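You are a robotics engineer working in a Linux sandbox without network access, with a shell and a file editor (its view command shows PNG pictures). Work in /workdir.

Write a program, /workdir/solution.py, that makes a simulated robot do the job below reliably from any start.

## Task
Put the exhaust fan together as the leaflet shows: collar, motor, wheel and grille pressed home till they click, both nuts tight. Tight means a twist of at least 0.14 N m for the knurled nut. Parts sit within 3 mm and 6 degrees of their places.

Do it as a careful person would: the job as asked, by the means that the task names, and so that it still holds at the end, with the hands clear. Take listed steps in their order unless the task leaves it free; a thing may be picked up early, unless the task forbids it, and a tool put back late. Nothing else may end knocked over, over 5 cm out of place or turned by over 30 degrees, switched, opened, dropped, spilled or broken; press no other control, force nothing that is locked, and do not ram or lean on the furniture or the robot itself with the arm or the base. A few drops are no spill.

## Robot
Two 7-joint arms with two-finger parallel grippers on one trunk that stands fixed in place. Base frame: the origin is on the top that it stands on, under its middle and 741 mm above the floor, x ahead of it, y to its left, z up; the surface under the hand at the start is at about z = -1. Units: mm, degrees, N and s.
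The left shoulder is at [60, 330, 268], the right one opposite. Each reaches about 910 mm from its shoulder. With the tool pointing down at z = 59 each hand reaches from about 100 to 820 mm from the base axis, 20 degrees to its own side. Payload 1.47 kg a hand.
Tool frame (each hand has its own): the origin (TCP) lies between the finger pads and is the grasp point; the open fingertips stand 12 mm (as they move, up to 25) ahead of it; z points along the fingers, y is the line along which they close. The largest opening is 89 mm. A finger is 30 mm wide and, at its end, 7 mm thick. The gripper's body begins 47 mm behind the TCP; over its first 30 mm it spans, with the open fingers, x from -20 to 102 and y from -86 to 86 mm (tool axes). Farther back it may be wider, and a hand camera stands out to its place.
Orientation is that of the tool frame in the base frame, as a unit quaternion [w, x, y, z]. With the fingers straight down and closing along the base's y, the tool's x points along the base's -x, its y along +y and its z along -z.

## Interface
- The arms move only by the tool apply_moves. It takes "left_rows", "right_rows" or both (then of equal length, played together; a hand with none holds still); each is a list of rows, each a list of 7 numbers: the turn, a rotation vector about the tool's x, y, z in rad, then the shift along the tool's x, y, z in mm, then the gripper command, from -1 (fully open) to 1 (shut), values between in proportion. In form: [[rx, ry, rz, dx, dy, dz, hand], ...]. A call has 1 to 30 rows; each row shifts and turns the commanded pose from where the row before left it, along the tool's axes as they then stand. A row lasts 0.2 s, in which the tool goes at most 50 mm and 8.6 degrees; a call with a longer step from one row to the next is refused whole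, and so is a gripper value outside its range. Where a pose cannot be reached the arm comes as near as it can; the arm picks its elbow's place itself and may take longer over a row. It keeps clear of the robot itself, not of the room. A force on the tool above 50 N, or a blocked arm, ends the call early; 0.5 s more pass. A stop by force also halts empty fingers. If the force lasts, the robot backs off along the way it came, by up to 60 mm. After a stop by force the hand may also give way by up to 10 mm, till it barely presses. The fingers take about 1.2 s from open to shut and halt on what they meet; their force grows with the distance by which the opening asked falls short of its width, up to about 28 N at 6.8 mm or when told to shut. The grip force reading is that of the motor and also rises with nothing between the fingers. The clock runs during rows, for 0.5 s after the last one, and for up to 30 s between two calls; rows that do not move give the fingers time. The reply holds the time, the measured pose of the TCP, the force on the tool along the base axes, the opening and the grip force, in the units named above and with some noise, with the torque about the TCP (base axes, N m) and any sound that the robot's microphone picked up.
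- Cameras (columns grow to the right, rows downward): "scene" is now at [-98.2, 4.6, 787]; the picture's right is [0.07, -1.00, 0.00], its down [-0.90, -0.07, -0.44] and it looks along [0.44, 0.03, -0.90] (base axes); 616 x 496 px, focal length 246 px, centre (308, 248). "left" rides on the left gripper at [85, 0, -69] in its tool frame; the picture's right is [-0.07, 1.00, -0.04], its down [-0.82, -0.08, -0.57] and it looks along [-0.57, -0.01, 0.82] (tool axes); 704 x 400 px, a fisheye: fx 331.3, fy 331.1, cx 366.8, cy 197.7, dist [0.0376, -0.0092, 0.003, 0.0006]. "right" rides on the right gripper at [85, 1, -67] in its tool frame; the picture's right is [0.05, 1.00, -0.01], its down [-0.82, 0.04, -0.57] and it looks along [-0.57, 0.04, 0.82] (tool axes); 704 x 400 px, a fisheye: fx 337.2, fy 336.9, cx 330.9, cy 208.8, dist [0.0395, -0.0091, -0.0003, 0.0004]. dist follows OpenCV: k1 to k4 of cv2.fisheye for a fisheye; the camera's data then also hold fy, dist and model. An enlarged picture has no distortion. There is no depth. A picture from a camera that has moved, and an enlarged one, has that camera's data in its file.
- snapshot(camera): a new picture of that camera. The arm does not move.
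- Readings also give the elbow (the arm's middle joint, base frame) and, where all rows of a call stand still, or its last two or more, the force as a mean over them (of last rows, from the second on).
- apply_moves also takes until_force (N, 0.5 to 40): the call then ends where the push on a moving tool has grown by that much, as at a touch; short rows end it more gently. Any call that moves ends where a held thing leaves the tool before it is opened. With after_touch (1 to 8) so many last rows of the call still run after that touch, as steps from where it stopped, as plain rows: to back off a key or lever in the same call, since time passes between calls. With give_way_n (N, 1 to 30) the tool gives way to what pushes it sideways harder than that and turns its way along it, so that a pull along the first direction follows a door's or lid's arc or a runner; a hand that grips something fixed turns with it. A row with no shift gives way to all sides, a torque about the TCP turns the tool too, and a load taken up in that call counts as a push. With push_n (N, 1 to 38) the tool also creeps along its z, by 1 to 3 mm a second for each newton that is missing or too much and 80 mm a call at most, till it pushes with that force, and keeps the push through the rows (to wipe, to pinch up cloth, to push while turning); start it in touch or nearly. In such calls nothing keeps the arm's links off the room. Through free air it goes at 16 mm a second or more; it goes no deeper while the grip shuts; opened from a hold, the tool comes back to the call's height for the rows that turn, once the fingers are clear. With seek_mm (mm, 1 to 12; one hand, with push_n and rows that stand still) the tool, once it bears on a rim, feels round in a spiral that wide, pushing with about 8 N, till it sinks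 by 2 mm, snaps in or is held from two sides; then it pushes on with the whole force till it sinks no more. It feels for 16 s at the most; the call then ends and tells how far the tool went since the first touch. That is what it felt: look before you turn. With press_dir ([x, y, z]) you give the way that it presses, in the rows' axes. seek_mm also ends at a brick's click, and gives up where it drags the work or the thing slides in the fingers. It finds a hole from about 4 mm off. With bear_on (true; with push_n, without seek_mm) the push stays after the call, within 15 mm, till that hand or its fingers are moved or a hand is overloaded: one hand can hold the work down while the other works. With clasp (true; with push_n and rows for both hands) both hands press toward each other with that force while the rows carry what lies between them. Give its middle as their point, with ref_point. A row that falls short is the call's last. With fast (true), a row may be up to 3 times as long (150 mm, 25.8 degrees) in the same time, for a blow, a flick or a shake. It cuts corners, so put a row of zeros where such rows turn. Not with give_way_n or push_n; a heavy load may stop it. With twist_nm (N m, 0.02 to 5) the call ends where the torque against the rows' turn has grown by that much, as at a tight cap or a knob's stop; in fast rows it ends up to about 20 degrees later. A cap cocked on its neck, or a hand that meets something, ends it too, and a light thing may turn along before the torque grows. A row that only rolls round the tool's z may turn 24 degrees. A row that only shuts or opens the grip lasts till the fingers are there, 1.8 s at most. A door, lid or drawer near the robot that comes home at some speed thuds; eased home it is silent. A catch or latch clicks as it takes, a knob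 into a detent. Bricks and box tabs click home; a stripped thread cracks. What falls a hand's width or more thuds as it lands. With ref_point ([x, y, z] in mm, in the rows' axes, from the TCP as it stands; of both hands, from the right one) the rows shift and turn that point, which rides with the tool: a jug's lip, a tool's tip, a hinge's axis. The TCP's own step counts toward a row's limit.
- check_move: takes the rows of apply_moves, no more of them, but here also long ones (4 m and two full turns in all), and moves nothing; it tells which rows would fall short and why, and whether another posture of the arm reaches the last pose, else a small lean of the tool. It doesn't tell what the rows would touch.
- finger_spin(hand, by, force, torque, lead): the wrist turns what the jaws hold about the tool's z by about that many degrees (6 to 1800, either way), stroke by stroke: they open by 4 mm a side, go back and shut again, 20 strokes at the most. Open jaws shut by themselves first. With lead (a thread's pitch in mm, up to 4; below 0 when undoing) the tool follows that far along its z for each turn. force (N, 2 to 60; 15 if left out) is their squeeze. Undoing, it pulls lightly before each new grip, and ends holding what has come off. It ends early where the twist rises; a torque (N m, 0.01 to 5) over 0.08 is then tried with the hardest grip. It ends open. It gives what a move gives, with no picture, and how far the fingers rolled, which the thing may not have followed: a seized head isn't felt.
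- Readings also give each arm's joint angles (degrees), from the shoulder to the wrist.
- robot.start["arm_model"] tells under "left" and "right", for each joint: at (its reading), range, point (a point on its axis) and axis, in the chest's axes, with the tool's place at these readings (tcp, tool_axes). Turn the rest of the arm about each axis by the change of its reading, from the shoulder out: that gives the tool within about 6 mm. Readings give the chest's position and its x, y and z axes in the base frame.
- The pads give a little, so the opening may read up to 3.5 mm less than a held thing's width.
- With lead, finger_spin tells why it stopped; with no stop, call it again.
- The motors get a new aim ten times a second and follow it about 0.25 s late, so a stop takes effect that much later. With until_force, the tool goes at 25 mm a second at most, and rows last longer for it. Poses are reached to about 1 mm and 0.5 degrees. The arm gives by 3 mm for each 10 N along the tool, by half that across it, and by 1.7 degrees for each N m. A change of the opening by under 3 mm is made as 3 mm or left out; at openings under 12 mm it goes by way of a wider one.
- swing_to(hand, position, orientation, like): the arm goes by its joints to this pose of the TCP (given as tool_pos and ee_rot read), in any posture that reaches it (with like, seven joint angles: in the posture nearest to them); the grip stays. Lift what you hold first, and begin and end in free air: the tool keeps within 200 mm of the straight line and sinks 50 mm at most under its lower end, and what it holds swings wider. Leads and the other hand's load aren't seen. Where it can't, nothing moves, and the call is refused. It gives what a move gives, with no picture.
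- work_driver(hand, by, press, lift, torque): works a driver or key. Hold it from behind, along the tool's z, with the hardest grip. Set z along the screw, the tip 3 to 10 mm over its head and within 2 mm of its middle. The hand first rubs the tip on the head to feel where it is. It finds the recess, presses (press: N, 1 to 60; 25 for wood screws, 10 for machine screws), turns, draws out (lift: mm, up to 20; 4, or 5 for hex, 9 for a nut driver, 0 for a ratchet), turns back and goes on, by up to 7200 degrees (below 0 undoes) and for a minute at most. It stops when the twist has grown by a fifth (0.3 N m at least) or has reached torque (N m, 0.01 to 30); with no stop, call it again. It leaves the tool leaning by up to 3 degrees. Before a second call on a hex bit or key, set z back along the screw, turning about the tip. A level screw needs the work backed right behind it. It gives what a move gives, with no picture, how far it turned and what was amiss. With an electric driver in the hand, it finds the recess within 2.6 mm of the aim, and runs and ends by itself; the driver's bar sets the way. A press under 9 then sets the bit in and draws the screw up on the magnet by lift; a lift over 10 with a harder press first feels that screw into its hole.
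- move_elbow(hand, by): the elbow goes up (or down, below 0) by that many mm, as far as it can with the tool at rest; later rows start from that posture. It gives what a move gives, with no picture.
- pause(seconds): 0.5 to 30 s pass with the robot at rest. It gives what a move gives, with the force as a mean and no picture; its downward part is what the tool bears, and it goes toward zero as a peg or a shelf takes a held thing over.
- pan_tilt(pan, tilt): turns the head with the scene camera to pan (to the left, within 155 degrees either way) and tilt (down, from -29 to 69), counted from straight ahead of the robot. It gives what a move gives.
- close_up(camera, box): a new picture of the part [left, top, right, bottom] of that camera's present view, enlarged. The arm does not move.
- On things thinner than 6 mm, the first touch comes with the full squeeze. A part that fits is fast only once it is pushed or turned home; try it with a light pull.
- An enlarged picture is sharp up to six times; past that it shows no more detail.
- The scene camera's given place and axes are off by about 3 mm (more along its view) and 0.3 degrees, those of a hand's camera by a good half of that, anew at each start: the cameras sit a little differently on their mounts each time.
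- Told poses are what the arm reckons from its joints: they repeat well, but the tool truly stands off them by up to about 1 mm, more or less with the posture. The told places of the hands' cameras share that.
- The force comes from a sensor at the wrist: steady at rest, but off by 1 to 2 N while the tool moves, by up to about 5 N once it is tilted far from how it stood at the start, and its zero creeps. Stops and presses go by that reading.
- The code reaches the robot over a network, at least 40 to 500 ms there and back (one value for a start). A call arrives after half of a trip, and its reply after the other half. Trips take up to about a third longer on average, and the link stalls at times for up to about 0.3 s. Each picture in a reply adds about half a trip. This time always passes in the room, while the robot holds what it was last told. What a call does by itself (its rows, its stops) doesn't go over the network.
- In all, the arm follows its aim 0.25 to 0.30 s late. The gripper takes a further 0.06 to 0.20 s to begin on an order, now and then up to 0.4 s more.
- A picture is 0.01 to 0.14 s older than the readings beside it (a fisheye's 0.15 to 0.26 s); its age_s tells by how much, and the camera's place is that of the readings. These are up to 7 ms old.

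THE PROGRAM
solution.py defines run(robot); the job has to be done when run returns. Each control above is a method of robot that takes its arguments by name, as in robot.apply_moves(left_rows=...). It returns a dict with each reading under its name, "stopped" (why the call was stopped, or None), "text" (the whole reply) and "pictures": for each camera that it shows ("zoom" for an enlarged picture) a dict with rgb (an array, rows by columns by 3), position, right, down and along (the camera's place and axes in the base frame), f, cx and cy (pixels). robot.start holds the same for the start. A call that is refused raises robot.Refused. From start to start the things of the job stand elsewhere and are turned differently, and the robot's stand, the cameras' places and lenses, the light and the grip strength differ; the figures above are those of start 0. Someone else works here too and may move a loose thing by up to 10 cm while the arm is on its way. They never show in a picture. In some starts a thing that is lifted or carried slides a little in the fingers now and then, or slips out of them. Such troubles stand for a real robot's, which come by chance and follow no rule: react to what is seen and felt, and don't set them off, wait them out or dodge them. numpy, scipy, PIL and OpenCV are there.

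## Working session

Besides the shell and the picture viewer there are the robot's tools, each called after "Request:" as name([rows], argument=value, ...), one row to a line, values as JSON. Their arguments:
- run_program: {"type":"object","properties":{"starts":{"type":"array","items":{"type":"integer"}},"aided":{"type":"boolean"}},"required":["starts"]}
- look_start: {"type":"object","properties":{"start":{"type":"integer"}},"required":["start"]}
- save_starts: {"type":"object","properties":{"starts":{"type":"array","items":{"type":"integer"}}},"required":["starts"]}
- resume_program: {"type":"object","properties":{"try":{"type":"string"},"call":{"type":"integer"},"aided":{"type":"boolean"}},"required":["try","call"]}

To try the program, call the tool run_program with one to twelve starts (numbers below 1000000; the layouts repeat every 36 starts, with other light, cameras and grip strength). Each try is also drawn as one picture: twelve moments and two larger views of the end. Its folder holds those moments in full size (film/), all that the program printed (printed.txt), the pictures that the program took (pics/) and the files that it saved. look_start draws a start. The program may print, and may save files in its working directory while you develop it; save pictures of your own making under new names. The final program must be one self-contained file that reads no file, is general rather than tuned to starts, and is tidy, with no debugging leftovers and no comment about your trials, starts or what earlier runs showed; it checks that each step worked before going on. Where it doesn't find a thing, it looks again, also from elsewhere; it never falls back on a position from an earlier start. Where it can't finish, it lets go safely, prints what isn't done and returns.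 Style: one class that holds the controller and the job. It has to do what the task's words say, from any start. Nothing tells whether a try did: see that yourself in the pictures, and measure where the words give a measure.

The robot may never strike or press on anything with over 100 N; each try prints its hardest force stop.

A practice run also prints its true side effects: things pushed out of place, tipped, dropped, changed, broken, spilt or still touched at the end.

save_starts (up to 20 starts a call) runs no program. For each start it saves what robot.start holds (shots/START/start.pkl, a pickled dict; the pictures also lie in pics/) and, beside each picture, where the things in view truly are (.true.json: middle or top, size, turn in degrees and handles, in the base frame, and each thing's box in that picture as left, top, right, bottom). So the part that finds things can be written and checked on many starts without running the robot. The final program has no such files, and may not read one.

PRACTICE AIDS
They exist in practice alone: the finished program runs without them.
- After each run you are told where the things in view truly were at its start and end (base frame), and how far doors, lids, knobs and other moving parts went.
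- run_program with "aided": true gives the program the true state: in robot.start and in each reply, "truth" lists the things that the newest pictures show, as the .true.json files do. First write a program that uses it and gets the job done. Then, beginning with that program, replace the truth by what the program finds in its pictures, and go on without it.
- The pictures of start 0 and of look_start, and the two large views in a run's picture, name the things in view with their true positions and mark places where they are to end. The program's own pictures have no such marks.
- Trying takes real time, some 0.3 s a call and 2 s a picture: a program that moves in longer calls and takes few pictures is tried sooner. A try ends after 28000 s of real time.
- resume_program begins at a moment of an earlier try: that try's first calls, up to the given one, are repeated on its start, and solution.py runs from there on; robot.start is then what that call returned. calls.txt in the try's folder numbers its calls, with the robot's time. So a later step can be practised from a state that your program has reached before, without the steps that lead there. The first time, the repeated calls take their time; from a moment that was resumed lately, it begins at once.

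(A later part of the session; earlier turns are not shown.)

```bash
cd /workdir && grep -n -B8 -A6 "above 50\|force" runs/055_start158/log.txt | grep -v "until_force" | grep -i "50 N\|overload\|exceed" | cut -c1-400; grep -n "N" runs/055_start158/log.txt | grep -v "push\|PLAN\|None" | cut -c1-330 | head; echo; ./lg 055_start163 230 | grep -v "search\|cpu" | sed -n '/nut 1_0/,/nut 2_0/p' | head -70
```

```text
69:63 130.8 apply r [298.8,-55.4,98.7] F[-3.58,-2.62,29.48] T[-0.03,-0.03,-0.01] w3.6/1.3 {'push_n': 30, 'press_dir': [0.0038515553051778244, -0.014727005036188245, 0.9998841337096993], 'give_way_n': 2} heard: snap stops so far: 1, the hardest at 50 N stopped in row 2 (right hand): the force on the tool passed its limit at 50 N (the readings are from after the stop)
70-64 133.0 apply r [298.6,-57.4,178.3] F[0.0,0.1,-0.3] T[-0.02,0.0,-0.01] w0.0/0.1  stops so far: 1, the hardest at 50 N
71-65 134.1 pause r [298.6,-57.4,178.0] F[0.0,0.04,-0.22] T[-0.01,-0.02,-0.01] w0.0/0.0 {'seconds': 0.5} stops so far: 1, the hardest at 50 N
73-67 135.4 pause r [298.6,-57.4,178.1] F[0.0,0.06,-0.21] T[0.0,0.01,-0.01] w0.0/0.0 {'seconds': 0.5} stops so far: 1, the hardest at 50 N
77-69 138.3 swing r [379.2,-446.7,560.2] q[-20,-8,-1,68,0,121,0] dq1 w0.0/0.0  stops so far: 1, the hardest at 50 N
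79-76 143.6 swing r [218.1,-545.6,166.6] q[-53,-38,-1,160,-1,58,24] dq1 w0.0/0.0  stops so far: 1, the hardest at 50 N
80-77 145.2 apply r [218.4,-545.5,167.6] F[-0.02,-0.15,0.01] T[0.04,-0.01,-0.01] w45.9/0.0  stops so far: 1, the hardest at 50 N
81-78 146.3 pause r [218.4,-545.5,167.6] F[-0.05,-0.23,-0.03] T[0.03,-0.02,-0.01] w45.9/0.0 {'seconds': 0.5} stops so far: 1, the hardest at 50 N
84-81 152.0 apply r [216.6,-545.9,97.1] F[0.02,0.06,0.13] T[0.02,-0.01,-0.01] w32.0/27.9  stops so far: 1, the hardest at 50 N
85-82 154.4 apply r [216.5,-545.8,167.7] F[0.2,0.0,-0.2] T[0.01,0.03,-0.01] w32.0/28.0  stops so far: 1, the hardest at 50 N
86-83 156.6 swing r [314.4,-354.1,213.6] q[-5,-44,-1,156,0,68,40] dq1 w32.0/27.7  stops so far: 1, the hardest at 50 N
87-84 158.3 swing r [230.4,-168.4,259.0] q[44,-50,0,151,0,79,57] dq0 w32.0/28.0  stops so far: 1, the hardest at 50 N
88-85 159.7 swing r [295.4,-56.2,208.4] q[47,-20,2,140,1,60,62] dq2 w32.0/27.9  stops so far: 1, the hardest at 50 N
89-86 160.8 pause r [295.4,-56.6,208.7] F[0.21,0.11,-0.09] T[-0.01,0.01,-0.01] w32.0/28.0 {'seconds': 0.5} stops so far: 1, the hardest at 50 N
91-88 162.3 pause r [295.4,-56.6,208.7] F[0.21,0.12,-0.08] T[0.01,0.03,-0.01] w32.0/27.7 {'seconds': 0.5} stops so far: 1, the hardest at 50 N
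94-91 165.7 pause r [297.7,-56.8,183.5] F[0.1,0.05,-0.04] T[0.01,0.0,-0.01] w32.0/27.8 {'seconds': 0.5} stops so far: 1, the hardest at 50 N
96-93 167.0 apply r [298.0,-57.6,177.4] F[0.1,-0.1,0.0] T[0.02,0.01,-0.01] w32.0/28.2  stops so far: 1, the hardest at 50 N
98-95 170.9 apply r [298.6,-56.7,148.5] F[0.07,0.19,-0.19] T[-0.01,-0.02,-0.01] w32.0/27.9 {'push_n': 8, 'press_dir': [0.02604610248105719, -0.0011075791199344244, 0.9996601291509224], 'give_way_n': 2} stops so far: 1, the hardest at 50 N
99-96 172.7 apply r [298.6,-56.6,128.1] F[0.04,0.16,-0.21] T[0.02,-0.03,0.0] w32.0/27.5 {'push_n': 8, 'press_dir': [0.02604610248105719, -0.0011075791199344244, 0.9996601291509224], 'give_way_n': 2} stops so far: 1, the hardest at 50 N
100-97 174.6 apply r [298.8,-56.1,108.3] F[-0.1,-0.01,0.0] T[0.03,0.02,-0.02] w32.0/28.1 {'push_n': 8, 'press_dir': [0.02803523401021826, -0.0013177759780837253, 0.9996060669686151], 'give_way_n': 2} stops so far: 1, the hardest at 50 N
101-98 176.4 apply r [298.7,-56.2,104.3] F[-1.14,-1.44,6.03] T[0.04,0.03,-0.04] w32.0/27.6 {'push_n': 8, 'press_dir': [0.026283933253563884, 0.0008776638547436325, 0.9996541324672649], 'give_way_n': 2} stops so far: 1, the hardest at 50 N
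103-99 177.8 apply r [298.5,-56.5,104.2] F[0.05,-0.09,0.15] T[0.02,0.01,-0.02] w38.9/0.0  stops so far: 1, the hardest at 50 N
111-105 185.2 swing r [379.6,-446.7,560.5] q[-20,-9,0,68,0,120,0] dq1 w38.9/0.0  stops so far: 1, the hardest at 50 N
113-112 192.4 apply l [379.3,446.3,559.8] F[0.33,0.76,-0.37] T[-0.11,0.04,0.0] w22.4/0.0  stops so far: 1, the hardest at 50 N
114-113 195.5 swing l [458.8,10.6,376.0] q[28,-5,3,103,20,69,61] dq2 w22.4/0.0  stops so far: 1, the hardest at 50 N
115-114 197.5 swing l [128.2,-171.1,165.4] q[50,-1,32,139,41,18,120] dq29 w22.4/0.2  stops so far: 1, the hardest at 50 N
116-115 198.9 swing l [93.5,-191.7,115.8] q[83,9,6,136,50,10,116] dq2 w22.4/0.1  stops so far: 1, the hardest at 50 N
117-116 200.0 pause l [93.5,-191.5,116.1] F[-0.11,0.98,-0.46] T[-0.16,-0.02,0.03] w22.4/0.0 {'seconds': 0.5} stops so far: 1, the hardest at 50 N
120-119 206.6 apply l [85.8,-216.3,56.4] F[-0.11,0.96,-0.33] T[-0.09,0.0,0.03] w7.9/27.8  stops so far: 1, the hardest at 50 N
121-120 209.0 apply l [95.6,-181.1,116.4] F[0.0,0.7,-4.2] T[-0.09,-0.02,0.03] w7.9/28.4  stops so far: 1, the hardest at 50 N
122-121 210.9 swing l [225.7,-181.6,166.4] q[60,6,10,130,42,25,108] dq2 w7.9/27.7  stops so far: 1, the hardest at 50 N
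123-122 213.7 swing l [183.6,-52.6,155.3] q[68,16,2,108,4,85,8] dq2 w7.9/28.1  stops so far: 1, the hardest at 50 N
124-123 214.6 swing l [149.0,-73.0,105.3] q[70,21,4,110,5,78,12] dq4 w7.9/27.8  stops so far: 1, the hardest at 50 N
125-124 215.7 pause l [148.9,-73.0,105.3] F[-0.13,0.67,-3.88] T[-0.12,-0.03,0.01] w7.9/28.0 {'seconds': 0.5} stops so far: 1, the hardest at 50 N
128-127 221.0 apply l [148.7,-72.8,56.4] F[-0.19,0.7,-0.74] T[-0.07,-0.01,0.01] w21.4/0.0  stops so far: 1, the hardest at 50 N
129-128 223.2 apply l [149.4,-73.0,136.8] F[-0.2,0.5,0.0] T[-0.06,-0.02,-0.01] w21.4/0.1  stops so far: 1, the hardest at 50 N
131-129 227.1 swing l [140.8,-63.4,127.2] q[77,-9,5,148,-21,33,69] dq4 w21.4/0.0  stops so far: 1, the hardest at 50 N
132-130 228.2 pause l [141.3,-63.4,126.7] F[-0.02,0.8,-0.3] T[-0.12,-0.02,-0.02] w21.4/0.0 {'seconds': 0.5} stops so far: 1, the hardest at 50 N
135-133 233.5 apply l [139.0,-61.8,57.1] F[0.5,1.06,-0.06] T[-0.09,0.07,-0.03] w7.9/28.1  stops so far: 1, the hardest at 50 N
136-134 235.7 apply l [140.9,-61.9,127.5] F[0.2,0.7,-4.1] T[-0.11,0.02,-0.03] w7.9/27.7  stops so far: 1, the hardest at 50 N
137-135 237.7 swing l [276.8,-83.7,230.2] q[67,-7,0,127,-15,52,62] dq1 w7.9/27.7  stops so far: 1, the hardest at 50 N
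138-136 238.8 swing l [406.7,-84.2,180.4] q[51,9,2,118,-14,42,49] dq1 w7.9/27.8  stops so far: 1, the hardest at 50 N
139-137 239.9 pause l [406.8,-83.7,180.5] F[0.03,0.81,-3.78] T[-0.13,0.02,-0.04] w7.9/27.8 {'seconds': 0.5} stops so far: 1, the hardest at 50 N
141-139 241.5 pause l [406.8,-83.7,180.4] F[0.04,0.77,-3.79] T[-0.12,0.01,-0.03] w7.9/28.0 {'seconds': 0.5} stops so far: 1, the hardest at 50 N
144-142 247.8 pause l [404.6,-82.5,82.5] F[0.34,0.7,-3.98] T[-0.1,0.05,-0.03] w7.9/27.3 {'seconds': 0.5} stops so far: 1, the hardest at 50 N
146-144 249.2 apply l [404.6,-83.1,77.3] F[0.0,0.7,-3.8] T[-0.11,0.01,-0.03] w7.9/28.1  stops so far: 1, the hardest at 50 N
149-146 253.1 apply l [405.5,-84.2,62.4] F[0.08,0.97,-0.95] T[-0.12,0.0,-0.03] w15.5/0.0  stops so far: 1, the hardest at 50 N
150-147 255.3 apply l [405.1,-83.7,142.5] F[0.1,0.8,-0.1] T[-0.12,-0.01,-0.03] w15.5/0.1  stops so far: 1, the hardest at 50 N
151-148 256.4 pause l [405.2,-83.5,142.2] F[0.0,0.83,-0.18] T[-0.14,-0.02,-0.04] w15.5/0.0 {'seconds': 0.5} stops so far: 1, the hardest at 50 N
153-150 257.8 pause l [405.2,-83.5,142.2] F[0.0,0.87,-0.17] T[-0.13,-0.01,-0.03] w15.5/0.1 {'seconds': 0.5} stops so far: 1, the hardest at 50 N
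155-152 260.2 apply l [405.2,-83.5,142.2] F[0.03,0.86,-0.18] T[-0.13,-0.02,-0.04] w0.0/22.6  stops so far: 1, the hardest at 50 N
156-153 261.4 swing l [410.8,-84.2,157.2] q[50,18,0,106,0,56,36] dq0 w0.0/23.0  stops so far: 1, the hardest at 50 N
157-154 262.5 pause l [410.7,-84.2,157.3] F[0.02,0.66,-0.56] T[-0.1,0.0,-0.01] w0.0/22.7 {'seconds': 0.5} stops so far: 1, the hardest at 50 N
161-158 270.4 apply l [411.7,-85.7,78.2] F[-1.68,2.8,7.21] T[-0.09,0.07,0.0] w0.0/22.0 {'push_n': 8, 'press_dir': [0.002461470783781488, 0.00373319736256705, 0.999990002149538], 'give_way_n': 2} stops so far: 1, the hardest at 50 N
162-159 272.2 apply l [411.7,-85.7,78.1] F[-1.69,2.92,12.05] T[-0.06,0.08,0.0] w0.0/21.9 {'push_n': 13, 'press_dir': [-0.001985581042400054, 0.00023794979259376275, 0.9999980004219111], 'give_way_n': 2} stops so far: 1, the hardest at 50 N
163-160 274.0 apply l [412.3,-86.0,77.5] F[-1.47,2.7,16.98] T[-0.04,0.09,0.0] w0.0/22.0 {'push_n': 18, 'press_dir': [-0.006194637179820442, -0.0012717202215512594, 0.9999800043990325], 'give_way_n': 2} stops so far: 1, the hardest at 50 N
164-161 275.8 apply l [410.9,-84.7,77.1] F[-1.95,3.42,22.5] T[0.02,0.07,-0.02] w0.0/21.9 {'push_n': 24, 'press_dir': [-0.010641403497546598, -0.004766836891798402, 0.9999320165879525], 'give_way_n': 2} heard: snap stops so far: 1, the hardest at 50 N
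165-162 278.0 apply l [407.6,-80.4,140.1] F[-0.1,0.7,-0.2] T[-0.1,-0.02,0.0] w0.0/22.9  stops so far: 1, the hardest at 50 N
166-163 279.1 pause l [407.5,-80.4,139.9] F[-0.13,0.61,-0.18] T[-0.09,-0.03,0.0] w0.0/22.5 {'seconds': 0.5} stops so far: 1, the hardest at 50 N
172-167 283.8 swing l [379.8,446.0,560.1] q[-18,-9,-1,68,0,120,0] dq2 w0.0/23.0  stops so far: 1, the hardest at 50 N
174-174 287.9 apply r [380.0,-446.2,560.2] F[0.31,0.25,0.22] T[-0.03,0.05,-0.01] w38.9/0.1  stops so far: 1, the hardest at 50 N
175-175 289.7 swing r [503.3,-111.0,349.3] q[27,3,-1,93,0,84,-1] dq0 w38.9/0.1  stops so far: 1, the hardest at 50 N
176-176 291.5 swing r [211.9,152.6,111.8] q[70,15,2,118,-1,46,-2] dq2 w38.9/0.0  stops so far: 1, the hardest at 50 N
177-177 292.6 pause r [212.4,152.4,111.8] F[-0.03,0.11,0.04] T[-0.01,-0.01,-0.01] w38.9/0.0 {'seconds': 0.5} stops so far: 1, the hardest at 50 N
180-180 298.5 apply r [214.1,156.2,41.8] F[0.06,-0.06,0.12] T[0.05,0.01,-0.01] w23.8/27.7  stops so far: 1, the hardest at 50 N
181-181 300.7 apply r [212.7,156.2,111.9] F[-0.1,-0.1,-0.6] T[0.02,-0.02,-0.02] w23.8/27.8  stops so far: 1, the hardest at 50 N
182-182 303.6 swing r [293.1,108.6,162.1] q[62,9,0,117,0,54,-13] dq3 w23.8/28.2  stops so far: 1, the hardest at 50 N
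183-183 305.0 swing r [410.5,-84.8,164.8] q[46,-3,-11,132,-1,52,-11] dq11 w23.8/27.3  stops so far: 1, the hardest at 50 N
184-184 306.1 pause r [410.3,-83.9,164.6] F[-0.07,0.19,-0.25] T[0.0,0.0,0.0] w23.8/27.7 {'seconds': 0.5} stops so far: 1, the hardest at 50 N
186-186 307.6 pause r [410.3,-83.8,164.7] F[-0.04,0.18,-0.24] T[-0.04,-0.01,-0.02] w23.8/27.4 {'seconds': 0.5} stops so far: 1, the hardest at 50 N
189-189 312.8 pause r [410.9,-84.8,114.9] F[-0.02,-0.07,-0.45] T[0.01,-0.02,0.0] w23.8/27.8 {'seconds': 0.5} stops so far: 1, the hardest at 50 N
191-191 314.1 apply r [410.7,-84.8,109.6] F[0.2,0.1,-0.3] T[0.0,0.04,0.0] w23.8/27.6  stops so far: 1, the hardest at 50 N
193-193 318.2 apply r [410.2,-84.6,93.4] F[-1.19,-0.79,3.35] T[0.01,-0.02,0.0] w23.8/27.4 {'push_n': 8, 'press_dir': [0.0018383713510129042, 0.0007881592081600482, 0.9999979995959181], 'give_way_n': 2} stops so far: 1, the hardest at 50 N
194-194 320.0 apply r [410.8,-84.3,80.9] F[-1.28,-1.2,4.02] T[0.02,0.04,0.0] w23.8/28.5 {'push_n': 8, 'press_dir': [0.0063032165207885125, 0.0005261015375967561, 0.9999799961392548], 'give_way_n': 2} stops so far: 1, the hardest at 50 N
196-195 321.6 apply r [410.8,-84.4,81.0] F[-0.04,-0.1,0.31] T[0.01,0.01,0.0] w31.4/0.0  stops so far: 1, the hardest at 50 N
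197-196 323.8 apply r [410.9,-84.5,156.7] F[0.2,0.0,0.2] T[0.0,0.03,-0.01] w31.4/0.1  stops so far: 1, the hardest at 50 N
198-197 324.9 pause r [410.9,-84.6,156.3] F[0.19,-0.09,0.14] T[0.01,0.05,0.0] w31.4/0.1 {'seconds': 0.5} stops so far: 1, the hardest at 50 N
200-199 326.4 pause r [410.9,-84.6,156.3] F[0.18,-0.08,0.13] T[0.01,0.02,-0.01] w31.4/0.0 {'seconds': 0.5} stops so far: 1, the hardest at 50 N
202-201 329.0 apply r [410.9,-84.6,156.3] F[0.18,-0.07,0.12] T[0.01,0.02,-0.01] w0.0/20.2  stops so far: 1, the hardest at 50 N
203-202 330.0 swing r [410.5,-84.1,178.2] q[45,-5,-10,131,-1,54,-11] dq10 w0.0/20.6  stops so far: 1, the hardest at 50 N
204-203 331.1 pause r [410.5,-84.1,178.2] F[0.14,-0.09,-0.02] T[0.02,0.03,0.0] w0.0/20.4 {'seconds': 0.5} stops so far: 1, the hardest at 50 N
208-207 338.6 apply r [411.6,-84.2,102.2] F[-1.58,-0.83,7.33] T[-0.04,0.03,0.0] w0.0/21.7 {'push_n': 8, 'press_dir': [0.0018398195815661686, 0.0007867781235642048, 0.9999979980200415], 'give_way_n': 2} stops so far: 1, the hardest at 50 N
209-208 340.4 apply r [411.5,-84.3,102.1] F[-1.99,-1.15,12.1] T[-0.08,0.07,0.0] w0.0/21.6 {'push_n': 13, 'press_dir': [-0.0026265279321143545, 0.0010502110924295782, 0.9999959991958384], 'give_way_n': 2} stops so far: 1, the hardest at 50 N
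210-209 342.2 apply r [411.6,-84.1,102.0] F[-2.15,-1.77,17.29] T[-0.06,0.12,0.0] w0.0/21.7 {'push_n': 18, 'press_dir': [-0.004464884047041314, 0.00026205188627348225, 0.9999899980196078], 'give_way_n': 2} stops so far: 1, the hardest at 50 N
211-210 344.0 apply r [411.1,-84.3,101.0] F[-1.96,-1.75,22.38] T[-0.05,0.05,0.02] w0.0/22.0 {'push_n': 24, 'press_dir': [0.0007867781235642048, -0.0018398195815661686, 0.9999979980200415], 'give_way_n': 2} heard: snap stops so far: 1, the hardest at 50 N
212-211 346.2 apply r [406.3,-86.8,167.4] F[-0.1,0.2,0.0] T[-0.02,-0.02,-0.01] w0.0/20.5  stops so far: 1, the hardest at 50 N
213-212 347.3 pause r [406.4,-87.0,167.4] F[-0.04,0.09,0.02] T[0.0,0.02,-0.01] w0.0/20.7 {'seconds': 0.5} stops so far: 1, the hardest at 50 N
219-216 351.2 swing r [378.8,-447.5,560.9] q[-19,-8,-2,67,0,121,0] dq1 w0.0/20.7  stops so far: 1, the hardest at 50 N
221-223 356.0 swing r [463.9,-558.1,96.9] q[-27,10,-2,128,0,42,42] dq2 w0.0/20.4  stops so far: 1, the hardest at 50 N
222-224 357.4 apply r [463.8,-558.2,96.9] F[-0.06,0.15,0.33] T[-0.01,-0.03,0.0] w26.7/0.1  stops so far: 1, the hardest at 50 N
223-225 358.5 pause r [463.8,-558.1,96.8] F[-0.13,0.18,0.32] T[-0.02,-0.02,0.0] w26.7/0.1 {'seconds': 0.5} stops so far: 1, the hardest at 50 N
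226-228 364.1 apply r [460.1,-547.0,27.7] F[-0.14,0.14,0.43] T[-0.32,-0.02,-0.13] w13.9/27.8  stops so far: 1, the hardest at 50 N
227-229 366.3 apply r [460.4,-547.4,97.2] F[0.0,0.1,-1.6] T[-0.02,0.02,0.0] w13.9/27.9  stops so far: 1, the hardest at 50 N
228-230 368.2 swing r [461.1,-506.3,147.4] q[-23,0,-1,131,0,49,48] dq2 w13.9/28.2  stops so far: 1, the hardest at 50 N
229-231 371.1 swing r [475.6,-196.6,206.8] q[13,-5,4,126,0,59,-59] dq6 w13.9/28.3  stops so far: 1, the hardest at 50 N
230-232 372.4 swing r [410.8,-84.3,156.5] q[21,-3,14,132,1,50,-42] dq14 w13.9/27.3  stops so far: 1, the hardest at 50 N
231-233 373.4 pause r [410.7,-84.1,156.9] F[0.09,0.0,-1.62] T[-0.02,0.0,0.0] w13.9/28.1 {'seconds': 0.5} stops so far: 1, the hardest at 50 N
233-235 374.9 pause r [410.7,-84.1,156.8] F[0.11,-0.01,-1.61] T[0.01,0.02,0.0] w13.9/28.0 {'seconds': 0.5} stops so far: 1, the hardest at 50 N
236-238 377.6 pause r [410.4,-84.4,148.3] F[0.02,-0.06,-1.65] T[0.02,-0.02,0.0] w13.9/27.9 {'seconds': 0.5} stops so far: 1, the hardest at 50 N
238-240 379.0 apply r [410.8,-85.1,143.3] F[0.1,0.1,-1.7] T[-0.02,0.02,0.0] w13.9/28.5  stops so far: 1, the hardest at 50 N
241-242 383.2 apply r [411.5,-84.1,123.1] F[0.08,0.07,-0.36] T[-0.02,0.03,0.0] w20.5/0.0  stops so far: 1, the hardest at 50 N
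242-243 385.4 apply r [411.6,-84.3,202.4] F[-0.1,-0.1,-0.1] T[0.01,-0.01,-0.01] w20.5/0.1  stops so far: 1, the hardest at 50 N
< truncated lines 103-130 >
...opped: the twist at the wrist rose to the torque asked for
291-294 594.6 apply l [487.8,-102.5,118.9] F[-0.55,0.75,-0.82] T[-0.12,-0.08,-0.02] w37.6/0.2  stops so far: 1, the hardest at 50 N
292-295 596.8 apply l [487.5,-101.7,198.8] F[-0.5,0.7,-0.8] T[-0.13,-0.08,-0.02] w37.6/0.0  stops so far: 1, the hardest at 50 N
293-296 597.9 pause l [487.5,-101.8,198.7] F[-0.55,0.69,-0.79] T[-0.12,-0.08,-0.01] w37.6/0.0 {'seconds': 0.5} stops so far: 1, the hardest at 50 N
295-298 599.3 pause l [487.5,-101.8,198.7] F[-0.54,0.72,-0.8] T[-0.12,-0.08,-0.01] w37.6/0.0 {'seconds': 0.5} stops so far: 1, the hardest at 50 N
299-300 602.3 swing l [566.8,229.5,387.6] q[1,12,16,76,-10,95,-55] dq3 w37.6/0.1  stops so far: 1, the hardest at 50 N
300-301 604.3 swing l [379.3,445.5,560.0] q[-16,-9,-3,68,0,120,1] dq4 w37.6/0.1  stops so far: 1, the hardest at 50 N
302-308 609.1 swing l [529.7,16.5,358.7] q[26,14,0,81,20,82,-46] dq1 w37.6/0.2  stops so far: 1, the hardest at 50 N
303-309 610.8 swing l [210.9,-301.7,93.9] q[67,36,4,94,38,43,-93] dq3 w37.6/0.1  stops so far: 1, the hardest at 50 N
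304-310 611.9 pause l [210.8,-301.8,93.9] F[-0.55,0.73,-1.01] T[-0.17,-0.02,0.07] w37.6/0.1 {'seconds': 0.5} stops so far: 1, the hardest at 50 N
307-313 617.9 apply l [210.2,-291.9,25.9] F[-0.4,0.62,-1.24] T[-0.16,0.02,0.06] w22.8/27.9  stops so far: 1, the hardest at 50 N
308-314 620.1 apply l [210.9,-293.2,94.9] F[-0.7,0.8,-1.2] T[-0.17,-0.03,0.08] w22.8/28.4  stops so far: 1, the hardest at 50 N
309-315 623.8 swing l [332.9,-62.5,212.0] q[54,-12,2,145,-16,19,26] dq1 w22.8/27.8  stops so far: 1, the hardest at 50 N
310-316 624.8 swing l [332.4,-62.7,162.2] q[49,-6,5,147,-26,10,35] dq4 w22.8/28.3  stops so far: 1, the hardest at 50 N
311-317 625.9 pause l [332.6,-62.7,162.5] F[-0.62,0.92,-1.25] T[-0.19,-0.14,-0.02] w22.8/28.0 {'seconds': 0.5} stops so far: 1, the hardest at 50 N
313-319 627.3 pause l [332.6,-62.7,162.5] F[-0.6,0.9,-1.27] T[-0.19,-0.14,-0.01] w22.8/27.8 {'seconds': 0.5} stops so far: 1, the hardest at 50 N
316-322 630.4 pause l [332.1,-62.7,147.2] F[-0.48,0.86,-1.43] T[-0.2,-0.14,-0.02] w22.8/28.2 {'seconds': 0.5} stops so far: 1, the hardest at 50 N
318-324 631.8 apply l [332.4,-62.4,143.0] F[-0.5,0.9,-1.4] T[-0.2,-0.14,-0.03] w22.8/27.5  stops so far: 1, the hardest at 50 N
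320-326 635.8 apply l [331.2,-62.4,128.3] F[-2.41,3.04,6.1] T[-0.1,-0.06,-0.05] w22.8/28.1 {'push_n': 8, 'press_dir': [-0.5014517656731181, -0.004608843418345554, 0.8651733267187894], 'give_way_n': 2} stops so far: 1, the hardest at 50 N
321-327 637.6 apply l [331.2,-62.2,128.4] F[-1.74,1.58,7.56] T[-0.27,-0.19,-0.06] w22.8/27.9 {'push_n': 8, 'press_dir': [-0.5075894766719036, -0.005340816873143639, 0.8615824968318883], 'give_way_n': 2} stops so far: 1, the hardest at 50 N
323-328 639.6 apply l [331.2,-62.2,128.4] F[-0.58,1.06,-1.17] T[-0.21,-0.14,-0.03] w29.7/0.0  stops so far: 1, the hardest at 50 N
324-329 641.8 apply l [330.8,-61.0,202.5] F[-0.3,1.1,-1.4] T[-0.23,-0.12,-0.05] w29.7/0.1  stops so far: 1, the hardest at 50 N
325-330 642.9 pause l [330.9,-60.9,202.3] F[-0.37,0.99,-1.43] T[-0.22,-0.13,-0.04] w29.7/0.0 {'seconds': 0.5} stops so far: 1, the hardest at 50 N
327-332 644.3 pause l [330.9,-60.9,202.4] F[-0.34,1.04,-1.44] T[-0.23,-0.11,-0.05] w29.7/0.2 {'seconds': 0.5} stops so far: 1, the hardest at 50 N
329-334 646.2 swing l [334.4,-65.1,194.9] q[53,4,2,118,0,58,12] dq2 w29.7/0.1  stops so far: 1, the hardest at 50 N
330-335 647.5 apply l [334.6,-65.1,194.9] F[-0.35,0.83,-1.19] T[-0.14,-0.04,-0.01] w37.0/0.0  stops so far: 1, the hardest at 50 N
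331-336 648.5 pause l [334.6,-65.1,194.9] F[-0.36,0.81,-1.18] T[-0.15,-0.06,-0.01] w37.0/0.0 {'seconds': 0.5} stops so far: 1, the hardest at 50 N
334-339 702.4 finge l [334.1,-64.6,122.8] F[-0.41,0.92,-1.06] T[-0.14,-0.05,-0.01] w34.3/0.0 {'by': 720, 'lead': 1.0, 'torque': 0.22} stops so far: 1, the hardest at 50 N fingers rolled: 720.0 strokes: 6
336-341 754.2 finge l [334.1,-64.5,120.4] F[-0.6,1.06,-1.26] T[-0.17,-0.08,-0.01] w34.3/0.0 {'by': 720, 'lead': 1.0, 'torque': 0.22} stops so far: 1, the hardest at 50 N fingers rolled: 720.0 strokes: 6
338-343 797.3 finge l [333.8,-64.2,118.7] F[-0.45,0.89,-1.32] T[-0.17,-0.05,-0.01] w34.3/0.0 {'by': 720, 'lead': 1.0, 'torque': 0.22} stops so far: 1, the hardest at 50 N fingers rolled: 720.0 strokes: 5
340-345 818.5 finge l [334.3,-65.3,119.3] F[-0.3,0.98,-0.92] T[-0.16,-0.01,-0.02] w34.3/0.0 {'by': 720, 'lead': 1.0, 'torque': 0.22} stops so far: 1, the hardest at 50 N fingers rolled: 1.0 strokes: 2 stopped: the twist at the wrist rose to the torque asked for
341-346 819.8 apply l [334.3,-65.3,119.3] F[-0.18,0.96,-0.96] T[-0.15,-0.02,-0.02] w37.6/0.2  stops so far: 1, the hardest at 50 N
342-347 822.0 apply l [333.9,-65.5,199.4] F[-0.2,0.8,-1.1] T[-0.13,-0.02,-0.02] w37.6/0.1  stops so far: 1, the hardest at 50 N
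343-348 823.1 pause l [333.8,-65.5,199.2] F[-0.23,0.78,-1.16] T[-0.13,-0.02,-0.02] w37.6/0.1 {'seconds': 0.5} stops so far: 1, the hardest at 50 N
345-350 824.5 pause l [333.8,-65.5,199.2] F[-0.25,0.79,-1.17] T[-0.14,-0.03,-0.02] w37.6/0.0 {'seconds': 0.5} stops so far: 1, the hardest at 50 N
349-352 827.0 swing l [498.8,190.2,388.8] q[6,-2,12,93,-1,90,0] dq4 w37.6/0.1  stops so far: 1, the hardest at 50 N
350-353 828.6 swing l [378.8,445.6,560.0] q[-20,-8,0,68,0,121,0] dq0 w37.6/0.1  stops so far: 1, the hardest at 50 N
352-360 835.7 swing r [592.1,46.8,268.0] q[35,40,0,53,0,87,23] dq1 w20.5/0.2  stops so far: 1, the hardest at 50 N
353-361 836.9 swing r [527.3,158.9,128.4] q[45,48,2,63,-2,69,35] dq2 w20.5/0.1  stops so far: 1, the hardest at 50 N
354-362 838.3 apply r [526.9,159.2,127.9] F[0.11,-0.15,0.26] T[0.0,0.01,-0.02] w49.5/0.1  stops so far: 1, the hardest at 50 N
355-363 839.4 pause r [526.9,159.4,127.8] F[0.1,-0.14,0.24] T[0.01,0.0,-0.02] w49.5/0.1 {'seconds': 0.5} stops so far: 1, the hardest at 50 N
358-366 844.9 apply r [527.5,162.7,58.7] F[0.1,-0.28,0.52] T[0.03,0.02,-0.02] w0.0/18.7  stops so far: 1, the hardest at 50 N
359-367 846.5 apply r [527.5,162.7,58.6] F[0.1,-0.28,0.52] T[0.04,0.02,-0.01] w49.5/0.0  stops so far: 1, the hardest at 50 N
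364-369 851.8 swing r [591.3,50.7,268.4] q[35,40,1,54,-1,86,24] dq1 w49.5/0.0  stops so far: 1, the hardest at 50 N
365-370 854.4 swing r [380.8,-446.1,559.3] q[-20,-8,0,68,0,121,0] dq0 w49.5/0.1  stops so far: 1, the hardest at 50 N
368-377 861.6 swing l [602.3,211.3,127.7] q[11,22,1,105,-1,53,24] dq1 w37.6/0.2  stops so far: 1, the hardest at 50 N
369-378 862.8 apply l [602.5,212.0,127.7] F[-0.32,0.54,-0.89] T[-0.09,-0.03,-0.02] w49.5/0.1  stops so far: 1, the hardest at 50 N
370-379 863.9 pause l [602.5,212.0,127.8] F[-0.31,0.52,-0.8] T[-0.08,-0.04,-0.01] w49.5/0.1 {'seconds': 0.5} stops so far: 1, the hardest at 50 N
373-382 869.2 apply l [602.7,214.2,58.5] F[-0.38,0.82,-0.77] T[-0.37,-0.03,-0.05] w35.3/28.1  stops so far: 1, the hardest at 50 N
374-383 871.4 apply l [602.9,214.5,127.5] F[-0.5,0.9,-2.9] T[-0.15,-0.06,-0.02] w35.3/28.2  stops so far: 1, the hardest at 50 N
375-384 873.5 swing l [568.1,195.4,268.1] q[13,10,2,98,0,72,26] dq1 w35.3/27.7  stops so far: 1, the hardest at 50 N
376-385 875.9 swing l [411.5,-43.5,247.1] q[44,8,3,104,0,68,-57] dq3 w35.3/28.2  stops so far: 1, the hardest at 50 N
377-386 876.9 swing l [412.5,-83.1,198.7] q[50,16,0,102,0,63,-54] dq0 w35.3/27.4  stops so far: 1, the hardest at 50 N
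378-387 878.0 pause l [411.6,-83.4,197.1] F[-0.36,0.88,-3.14] T[-0.15,-0.04,-0.02] w35.3/27.8 {'seconds': 0.5} stops so far: 1, the hardest at 50 N
380-389 879.6 pause l [411.6,-83.4,197.2] F[-0.36,0.88,-3.08] T[-0.15,-0.04,-0.02] w35.3/27.8 {'seconds': 0.5} stops so far: 1, the hardest at 50 N
383-392 883.1 pause l [411.9,-82.7,169.3] F[-0.47,0.74,-2.55] T[-0.13,-0.04,-0.02] w35.3/27.9 {'seconds': 0.5} stops so far: 1, the hardest at 50 N
385-394 884.6 apply l [412.2,-82.8,164.3] F[-0.7,0.9,-3.0] T[-0.16,-0.09,-0.02] w35.3/27.7  stops so far: 1, the hardest at 50 N
387-396 888.9 apply l [410.5,-83.7,148.7] F[-2.17,2.88,4.98] T[-0.04,-0.12,-0.02] w35.3/27.3 {'push_n': 8, 'press_dir': [-0.0022445993080152404, -0.0068538299726026855, 0.999973993056146], 'give_way_n': 2} stops so far: 1, the hardest at 50 N
389-397 890.9 apply l [410.4,-83.5,148.8] F[-0.37,0.88,-1.06] T[-0.15,-0.04,-0.01] w42.9/0.1  stops so far: 1, the hardest at 50 N
390-398 893.1 apply l [410.1,-82.4,223.3] F[-0.5,0.9,-0.8] T[-0.16,-0.06,-0.02] w42.9/0.0  stops so far: 1, the hardest at 50 N
391-399 894.5 swing l [352.8,-70.5,233.6] q[52,5,2,110,0,65,-36] dq2 w42.9/0.1  stops so far: 1, the hardest at 50 N
392-400 895.6 pause l [353.0,-70.6,233.5] F[-0.32,0.88,-1.02] T[-0.15,-0.03,-0.02] w42.9/0.0 {'seconds': 0.5} stops so far: 1, the hardest at 50 N
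394-402 897.0 pause l [353.0,-70.6,233.5] F[-0.35,0.9,-1.03] T[-0.15,-0.04,-0.02] w42.9/0.0 {'seconds': 0.5} stops so far: 1, the hardest at 50 N
396-404 899.3 apply l [353.0,-70.6,233.5] F[-0.3,0.91,-1.01] T[-0.16,-0.04,-0.02] w0.0/22.8  stops so far: 1, the hardest at 50 N
397-405 900.5 swing l [412.4,-82.7,240.4] q[50,14,0,98,0,69,-24] dq0 w0.0/23.1  stops so far: 1, the hardest at 50 N
400-408 907.6 apply l [411.7,-83.7,163.5] F[-2.14,2.33,6.75] T[-0.05,-0.04,-0.02] w0.0/22.2 {'push_n': 8, 'press_dir': [0.0016027034129389322, -0.0011950332181265354, 0.999998001616692], 'give_way_n': 2} stops so far: 1, the hardest at 50 N
401-409 909.4 apply l [411.8,-83.6,163.4] F[-1.97,2.07,11.61] T[-0.05,-0.04,-0.02] w0.0/22.1 {'push_n': 13, 'press_dir': [-0.0028002205749159082, -0.0004063222135153176, 0.9999959968254826], 'give_way_n': 2} stops so far: 1, the hardest at 50 N
402-410 911.2 apply l [411.7,-83.6,163.3] F[-1.93,1.82,17.18] T[0.06,0.0,-0.02] w0.0/21.6 {'push_n': 18, 'press_dir': [-0.0028002205749159082, -0.0004063222135153176, 0.9999959968254826], 'give_way_n': 2} stops so far: 1, the hardest at 50 N
403-411 913.0 apply l [411.4,-83.5,162.4] F[-2.08,2.07,22.25] T[-0.07,-0.05,-0.02] w0.0/22.1 {'push_n': 24, 'press_dir': [-0.003206536370268883, 0.0023938935698137225, 0.9999919936669905], 'give_way_n': 2} heard: snap stops so far: 1, the hardest at 50 N
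404-412 915.2 apply l [409.2,-79.6,224.7] F[-0.4,0.8,-0.9] T[-0.13,-0.04,-0.02] w0.0/22.6  stops so far: 1, the hardest at 50 N
405-413 916.5 swing l [354.2,-70.7,234.5] q[51,5,2,110,0,65,-6] dq3 w0.0/22.8  stops so far: 1, the hardest at 50 N
70:64 133.0 apply r [298.6,-57.4,178.3] F[0.0,0.1,-0.3] T[-0.02,0.0,-0.01] w0.0/0.1  stops so far: 1, the hardest at 50 N
71:65 134.1 pause r [298.6,-57.4,178.0] F[0.0,0.04,-0.22] T[-0.01,-0.02,-0.01] w0.0/0.0 {'seconds': 0.5} stops so far: 1, the hardest at 50 N
73:67 135.4 pause r [298.6,-57.4,178.1] F[0.0,0.06,-0.21] T[0.0,0.01,-0.01] w0.0/0.0 {'seconds': 0.5} stops so far: 1, the hardest at 50 N
77:69 138.3 swing r [379.2,-446.7,560.2] q[-20,-8,-1,68,0,121,0] dq1 w0.0/0.0  stops so far: 1, the hardest at 50 N
79:76 143.6 swing r [218.1,-545.6,166.6] q[-53,-38,-1,160,-1,58,24] dq1 w0.0/0.0  stops so far: 1, the hardest at 50 N
80:77 145.2 apply r [218.4,-545.5,167.6] F[-0.02,-0.15,0.01] T[0.04,-0.01,-0.01] w45.9/0.0  stops so far: 1, the hardest at 50 N
81:78 146.3 pause r [218.4,-545.5,167.6] F[-0.05,-0.23,-0.03] T[0.03,-0.02,-0.01] w45.9/0.0 {'seconds': 0.5} stops so far: 1, the hardest at 50 N
83:80 150.6 apply r [216.5,-545.8,97.0] F[0.1,0.0,0.1] T[0.01,0.01,-0.01] w45.9/0.1 {'until_force': 6} stops so far: 1, the hardest at 50 N
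84:81 152.0 apply r [216.6,-545.9,97.1] F[0.02,0.06,0.13] T[0.02,-0.01,-0.01] w32.0/27.9  stops so far: 1, the hardest at 50 N
85:82 154.4 apply r [216.5,-545.8,167.7] F[0.2,0.0,-0.2] T[0.01,0.03,-0.01] w32.0/28.0  stops so far: 1, the hardest at 50 N

== state 255 nut 1_0
265 414.0 apply l [624.2,47.9,102.4] F[4.6,0.1,1.1] w0.0/22.6 uf20
 measure housing 0.74/0.96 [516.04 52.36 -5.38] d [-3.17 3.47 0.64 -0.01 0.08 -0.09] o043_housing.jpg
 PLAN nut 1 left 23 (15, np.int64(7)) 8.2 False
 measure nut 1 0.68/1.00 [614.26 161.09 -5.38] d [ 6.15 5.83 -0. 0. -0. 0. ] o044_nut1.jpg
285 446.5 apply l [624.8,164.0,99.9] F[1.0,-1.2,0.8] w37.6/0.1 uf6 TOUCH
 TROUBLE the fingers did not get to the nut 1
== state 286 nut 1_1
 PLAN nut 1 left 23 (11, np.int64(8)) 6.7 False
 measure nut 1 0.82/1.00 [614.76 161.04 -4.9 ] d [-0.06 0.14 -0. -0. -0. 0.11] o045_nut1.jpg
306 477.6 apply l [617.9,162.2,110.8] F[0.3,1.7,2.8] w37.2/0.3 uf6 TOUCH
 TROUBLE the fingers did not get to the nut 1
== state 307 nut 1_2
 PLAN nut 1 left 23 (11, np.int64(8)) 11.2 False
 measure nut 1 0.83/1.00 [614.61 161.21 -4.89] d [ 0.06 0.71 0.01 0. -0. 0.11] o046_nut1.jpg
326 511.2 apply l [615.0,164.2,41.7] F[-0.7,0.0,-1.2] w37.2/0.0 uf6 TOUCH
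 TROUBLE the fingers did not get to the nut 1
== state 327 nut 1_3
 PLAN nut 1 left 23 (15, np.int64(7)) 15.1 False
 measure nut 1 0.80/1.00 [614.63 160.74 -6.35] d [-0.21 -0.56 0.01 -0. 0. 0.06] o047_nut1.jpg
347 549.6 apply l [617.4,176.3,29.9] F[-1.0,-0.5,-1.0] w37.2/0.0 uf6 TOUCH
 TROUBLE the fingers did not get to the nut 1
== state 348 nut 1_4
368 589.5 apply l [580.1,48.8,104.1] F[5.5,-0.8,0.8] w0.0/22.0 uf20
 measure housing 0.71/0.96 [471.48 57.43 -5.26] d [-3.5 3.54 0.23 0.01 0.11 -0.19] o048_housing.jpg
 PLAN nut 1 left 23 (11, np.int64(8)) 9.5 False
 measure nut 1 0.84/1.00 [614.84 160.8 -5.26] d [-0.06 0.96 -0. -0. -0. -0.05] o049_nut1.jpg
 load nut 1 0.83/0.98 [391.86 59.25 131.89] d [-0.69 0.18 -0.53 0.01 0.22 0.02] o050_nut1.jpg
 measure housing 0.61/0.81 [471.46 57.53 -5.45] d [ 0.02 -0.1 -0.19 0.01 0.01 -0.14] o051_housing.jpg
 load nut 1 0.82/0.92 [392.93 57.42 114.62] d [ 0. -0.01 -0.18 -0.01 0.16 -0. ] o052_nut1.jpg
401 638.9 apply l [391.8,59.1,129.9] F[0.1,-0.5,-0.3] w22.8/28.1 {'until_force': 3.5} TOUCH
402 640.7 apply l [391.7,59.1,129.9] F[-1.1,0.75,6.88] w22.8/27.8 {'push_n': 8, 'give_way_n': 2}
 left [ 0.23 0.56 5.55 0.08 -0.43 -0.29]
 measure housing 0.66/0.80 [471.4 57.58 -5.5 ] d [ 0.07 -0.05 -0.06 0. 0.02 0.02] o053_housing.jpg
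 measure nut 1 0.86/1.00 [392.71 58.58 97.01] d [-0.25 -0.12 -0.12 -0.13 0.41 0.31] o054_nut1.jpg
 measure housing 0.70/0.87 [471.26 57.48 -5.26] d [ 0.14 0.1 0.25 -0. 0.01 -0.04] o055_housing.jpg
414 704.9 finge l [393.5,58.3,124.3] F[-0.46,-0.07,-0.19] w34.4/0.1 {'by': 720, 'lead': 1.0, 'torque': 0.22} fingers rolled: 720.0 strokes: 6
416 756.7 finge l [392.8,58.3,122.4] F[-0.48,0.0,-0.19] w34.4/0.1 {'by': 720, 'lead': 1.0, 'torque': 0.22} fingers rolled: 720.0 strokes: 6
418 809.5 finge l [391.9,59.0,120.4] F[-0.31,0.34,-0.21] w34.4/0.0 {'by': 720, 'lead': 1.0, 'torque': 0.22} fingers rolled: 720.0 strokes: 6
420 822.9 finge l [393.2,58.0,120.0] F[-0.21,0.35,-0.3] w34.4/0.0 {'by': 720, 'lead': 1.0, 'torque': 0.22} fingers rolled: 9.0 strokes: 2 stopped: the twist at the wrist rose to the torque asked for
 measure housing 0.70/0.89 [470.92 58.03 -5.62] d [ 0.35 -0.55 -0.37 -0. 0.01 -0.2 ] o056_housing.jpg
 measure nut 1 0.84/0.80 [392.3 59.23 91.04] d [-0.68 0.36 -5.97 0.06 0.04 -0.24] o057_nut1.jpg
 REL nut 1 0 [ 0.23 0.41 -0.31 -0.02 0.05 -0. ]
== state 426 nut 2_0
```

```bash
cd /workdir && ./lg 055_start165 230 | grep -v "search\|cpu" | sed -n '1,/flap_0/p' | head -60; cat lg
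```

```text
 trim 0.8791388046449231 [-1.03 0.45 -4.5 -0.06 -0.03 0.03]
 trim 0.8426448647534895 [-0.38 -0.06 -0.04 0.07 0. -0.05]
== state 8 collar_0
 measure housing 0.77/0.95 [ 242.46 -137.61 -0.94] d [ 0.64 1.57 4.02 -0.05 -0.03 -0.54] o001_housing.jpg
 TROUBLE the collar lay where no hand could get at it
== state 25 collar_1
43 134.6 apply r [424.2,-91.1,77.6] F[-0.3,-0.1,-0.1] w0.0/22.6 uf3
 TROUBLE the collar lay where no hand could get at it
== state 46 collar_2
56 186.4 apply r [351.0,-112.4,109.6] F[-0.7,-0.2,-0.3] w0.0/22.7 uf20
 measure housing 0.79/0.95 [ 297.37 -124.5 -1.2 ] d [-0.89 2.69 -0.24 -0.06 -0.01 -0.51] o002_housing.jpg
 PLAN collar right 75.8 (92, np.int64(0)) 13.2 True
 measure collar 0.77/1.00 [474.42 -38.3 -1.26] d [-0.05 -4.86 0.82 -0.39 -0. -0.01] o003_collar.jpg
 load collar 0.88/0.93 [ 390.35 -640.43 47.9 ] d [-0.24 0.06 -0.4 0.16 -0.57 0.59] o004_collar.jpg
79 241.2 apply r [351.4,-642.4,65.5] F[-0.3,0.0,-0.2] w76.0/27.4 uf3 TOUCH
 PLAN collar right 77.8 (33, np.int64(0)) 4.9 True
 measure collar 0.83/1.00 [ 390.48 -641.93 -1.91] d [-0.71 -0.63 -0.38 -0.08 0.11 -0.07] o005_collar.jpg
 load collar 0.75/0.90 [ 363.85 -664.35 48.18] d [ 1.37 0.13 -0.68 -0.07 -0.87 0.08] o006_collar.jpg
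92 275.2 apply r [379.2,-638.7,56.4] F[-0.3,-0.3,0.9] w78.0/27.1 uf3 TOUCH
 PLAN collar right 7.6 (5, np.int64(0)) 0.8 False
 measure collar 0.81/1.00 [ 361.25 -666.12 -1.97] d [-1.05 1.36 -0.77 0.4 -0.18 -0.64] o007_collar.jpg
 load collar 0.76/0.90 [ 200.5 -147.02 115.28] d [ 0.75 -0.84 -0.22 -0.27 -0.05 -0.1 ] o008_collar.jpg
 measure housing 0.75/0.46 [ 296.02 -125.7 -2.38] d [ 1.58 0.87 -1.18 0.01 -0.13 0.02] o009_housing.jpg
 load collar 0.81/0.88 [ 197.75 -147.33 73.12] d [-0.08 0.16 0.11 0.1 0.14 -0.04] o010_collar.jpg
116 321.3 apply r [162.5,-152.1,112.3] F[0.0,-0.8,1.1] w8.8/27.9 {'until_force': 3.5} TOUCH
 left [-0. 0.32 2.34 0.26 -0.29 -0.3 ]
 measure housing 0.80/0.49 [ 296.06 -125.59 -2.11] d [-0.06 -0.1 0.27 -0. -0.08 0.06] o011_housing.jpg
 measure collar 0.81/0.85 [ 202.64 -146.61 2.64] d [ 0.01 -0.88 -0.03 -0.42 0.25 0.1 ] o012_collar.jpg
 measure housing 0.81/0.56 [ 295.94 -125.38 -1.67] d [ 0.07 -0.23 0.44 -0. -0.05 0.01] o013_housing.jpg
128 336.6 apply r [186.7,-157.5,107.9] F[-0.7,-0.5,1.0] w0.0/21.3 uf5 TOUCH
129 338.4 apply r [186.7,-157.1,107.7] F[-0.77,-1.66,7.08] w0.0/21.1 {'push_n': 8, 'give_way_n': 2}
130 340.3 apply r [186.8,-157.2,107.5] F[-1.18,-2.34,12.21] w0.0/21.1 {'push_n': 13, 'give_way_n': 2}
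131 342.1 apply r [186.4,-157.2,107.4] F[-1.96,-1.93,16.86] w0.0/20.8 {'push_n': 18, 'give_way_n': 2}
132 343.9 apply r [186.5,-158.0,106.2] F[-1.43,-3.08,22.39] w0.0/21.4 {'push_n': 24, 'give_way_n': 2} heard: snap
 measure housing 0.82/0.53 [ 296.01 -125.13 -1.92] d [-0.12 -0.23 -0.25 -0.01 -0.05 -0.05] o014_housing.jpg
 measure collar 0.71/0.87 [ 201.44 -146.76 0.66] d [ 1.19 -0.46 -1.24 -0.25 -1.35 -0.34] o015_collar.jpg
 REL collar 0.6 [ 1.32 -0.15 -0.44 -0.24 -1.3 -0.29]
== state 137 flap_0
#!/bin/bash
# lg run [width]: filtered log
cat runs/$1/log.txt | sed -E "s/stops so far: [0-9]+, the hardest at [0-9]+ N//; s/, 'press_dir[^]]*]//; s/\{'until_force': ([0-9]*)\}/uf\1/; s/  */ /g; s/ $//; s/ T\[[^]]*]//; s/stopped in row [0-9]+ \([a-z]+ hand\): //" | grep -vE "^[0-9]+ [0-9.]+ (swing|apply) .* w[-0-9./]+$" | grep -v "pause .*0.5}$" | grep -v "uf15$\|uf6$" | uniq | cut -c1-${2:-150}
```

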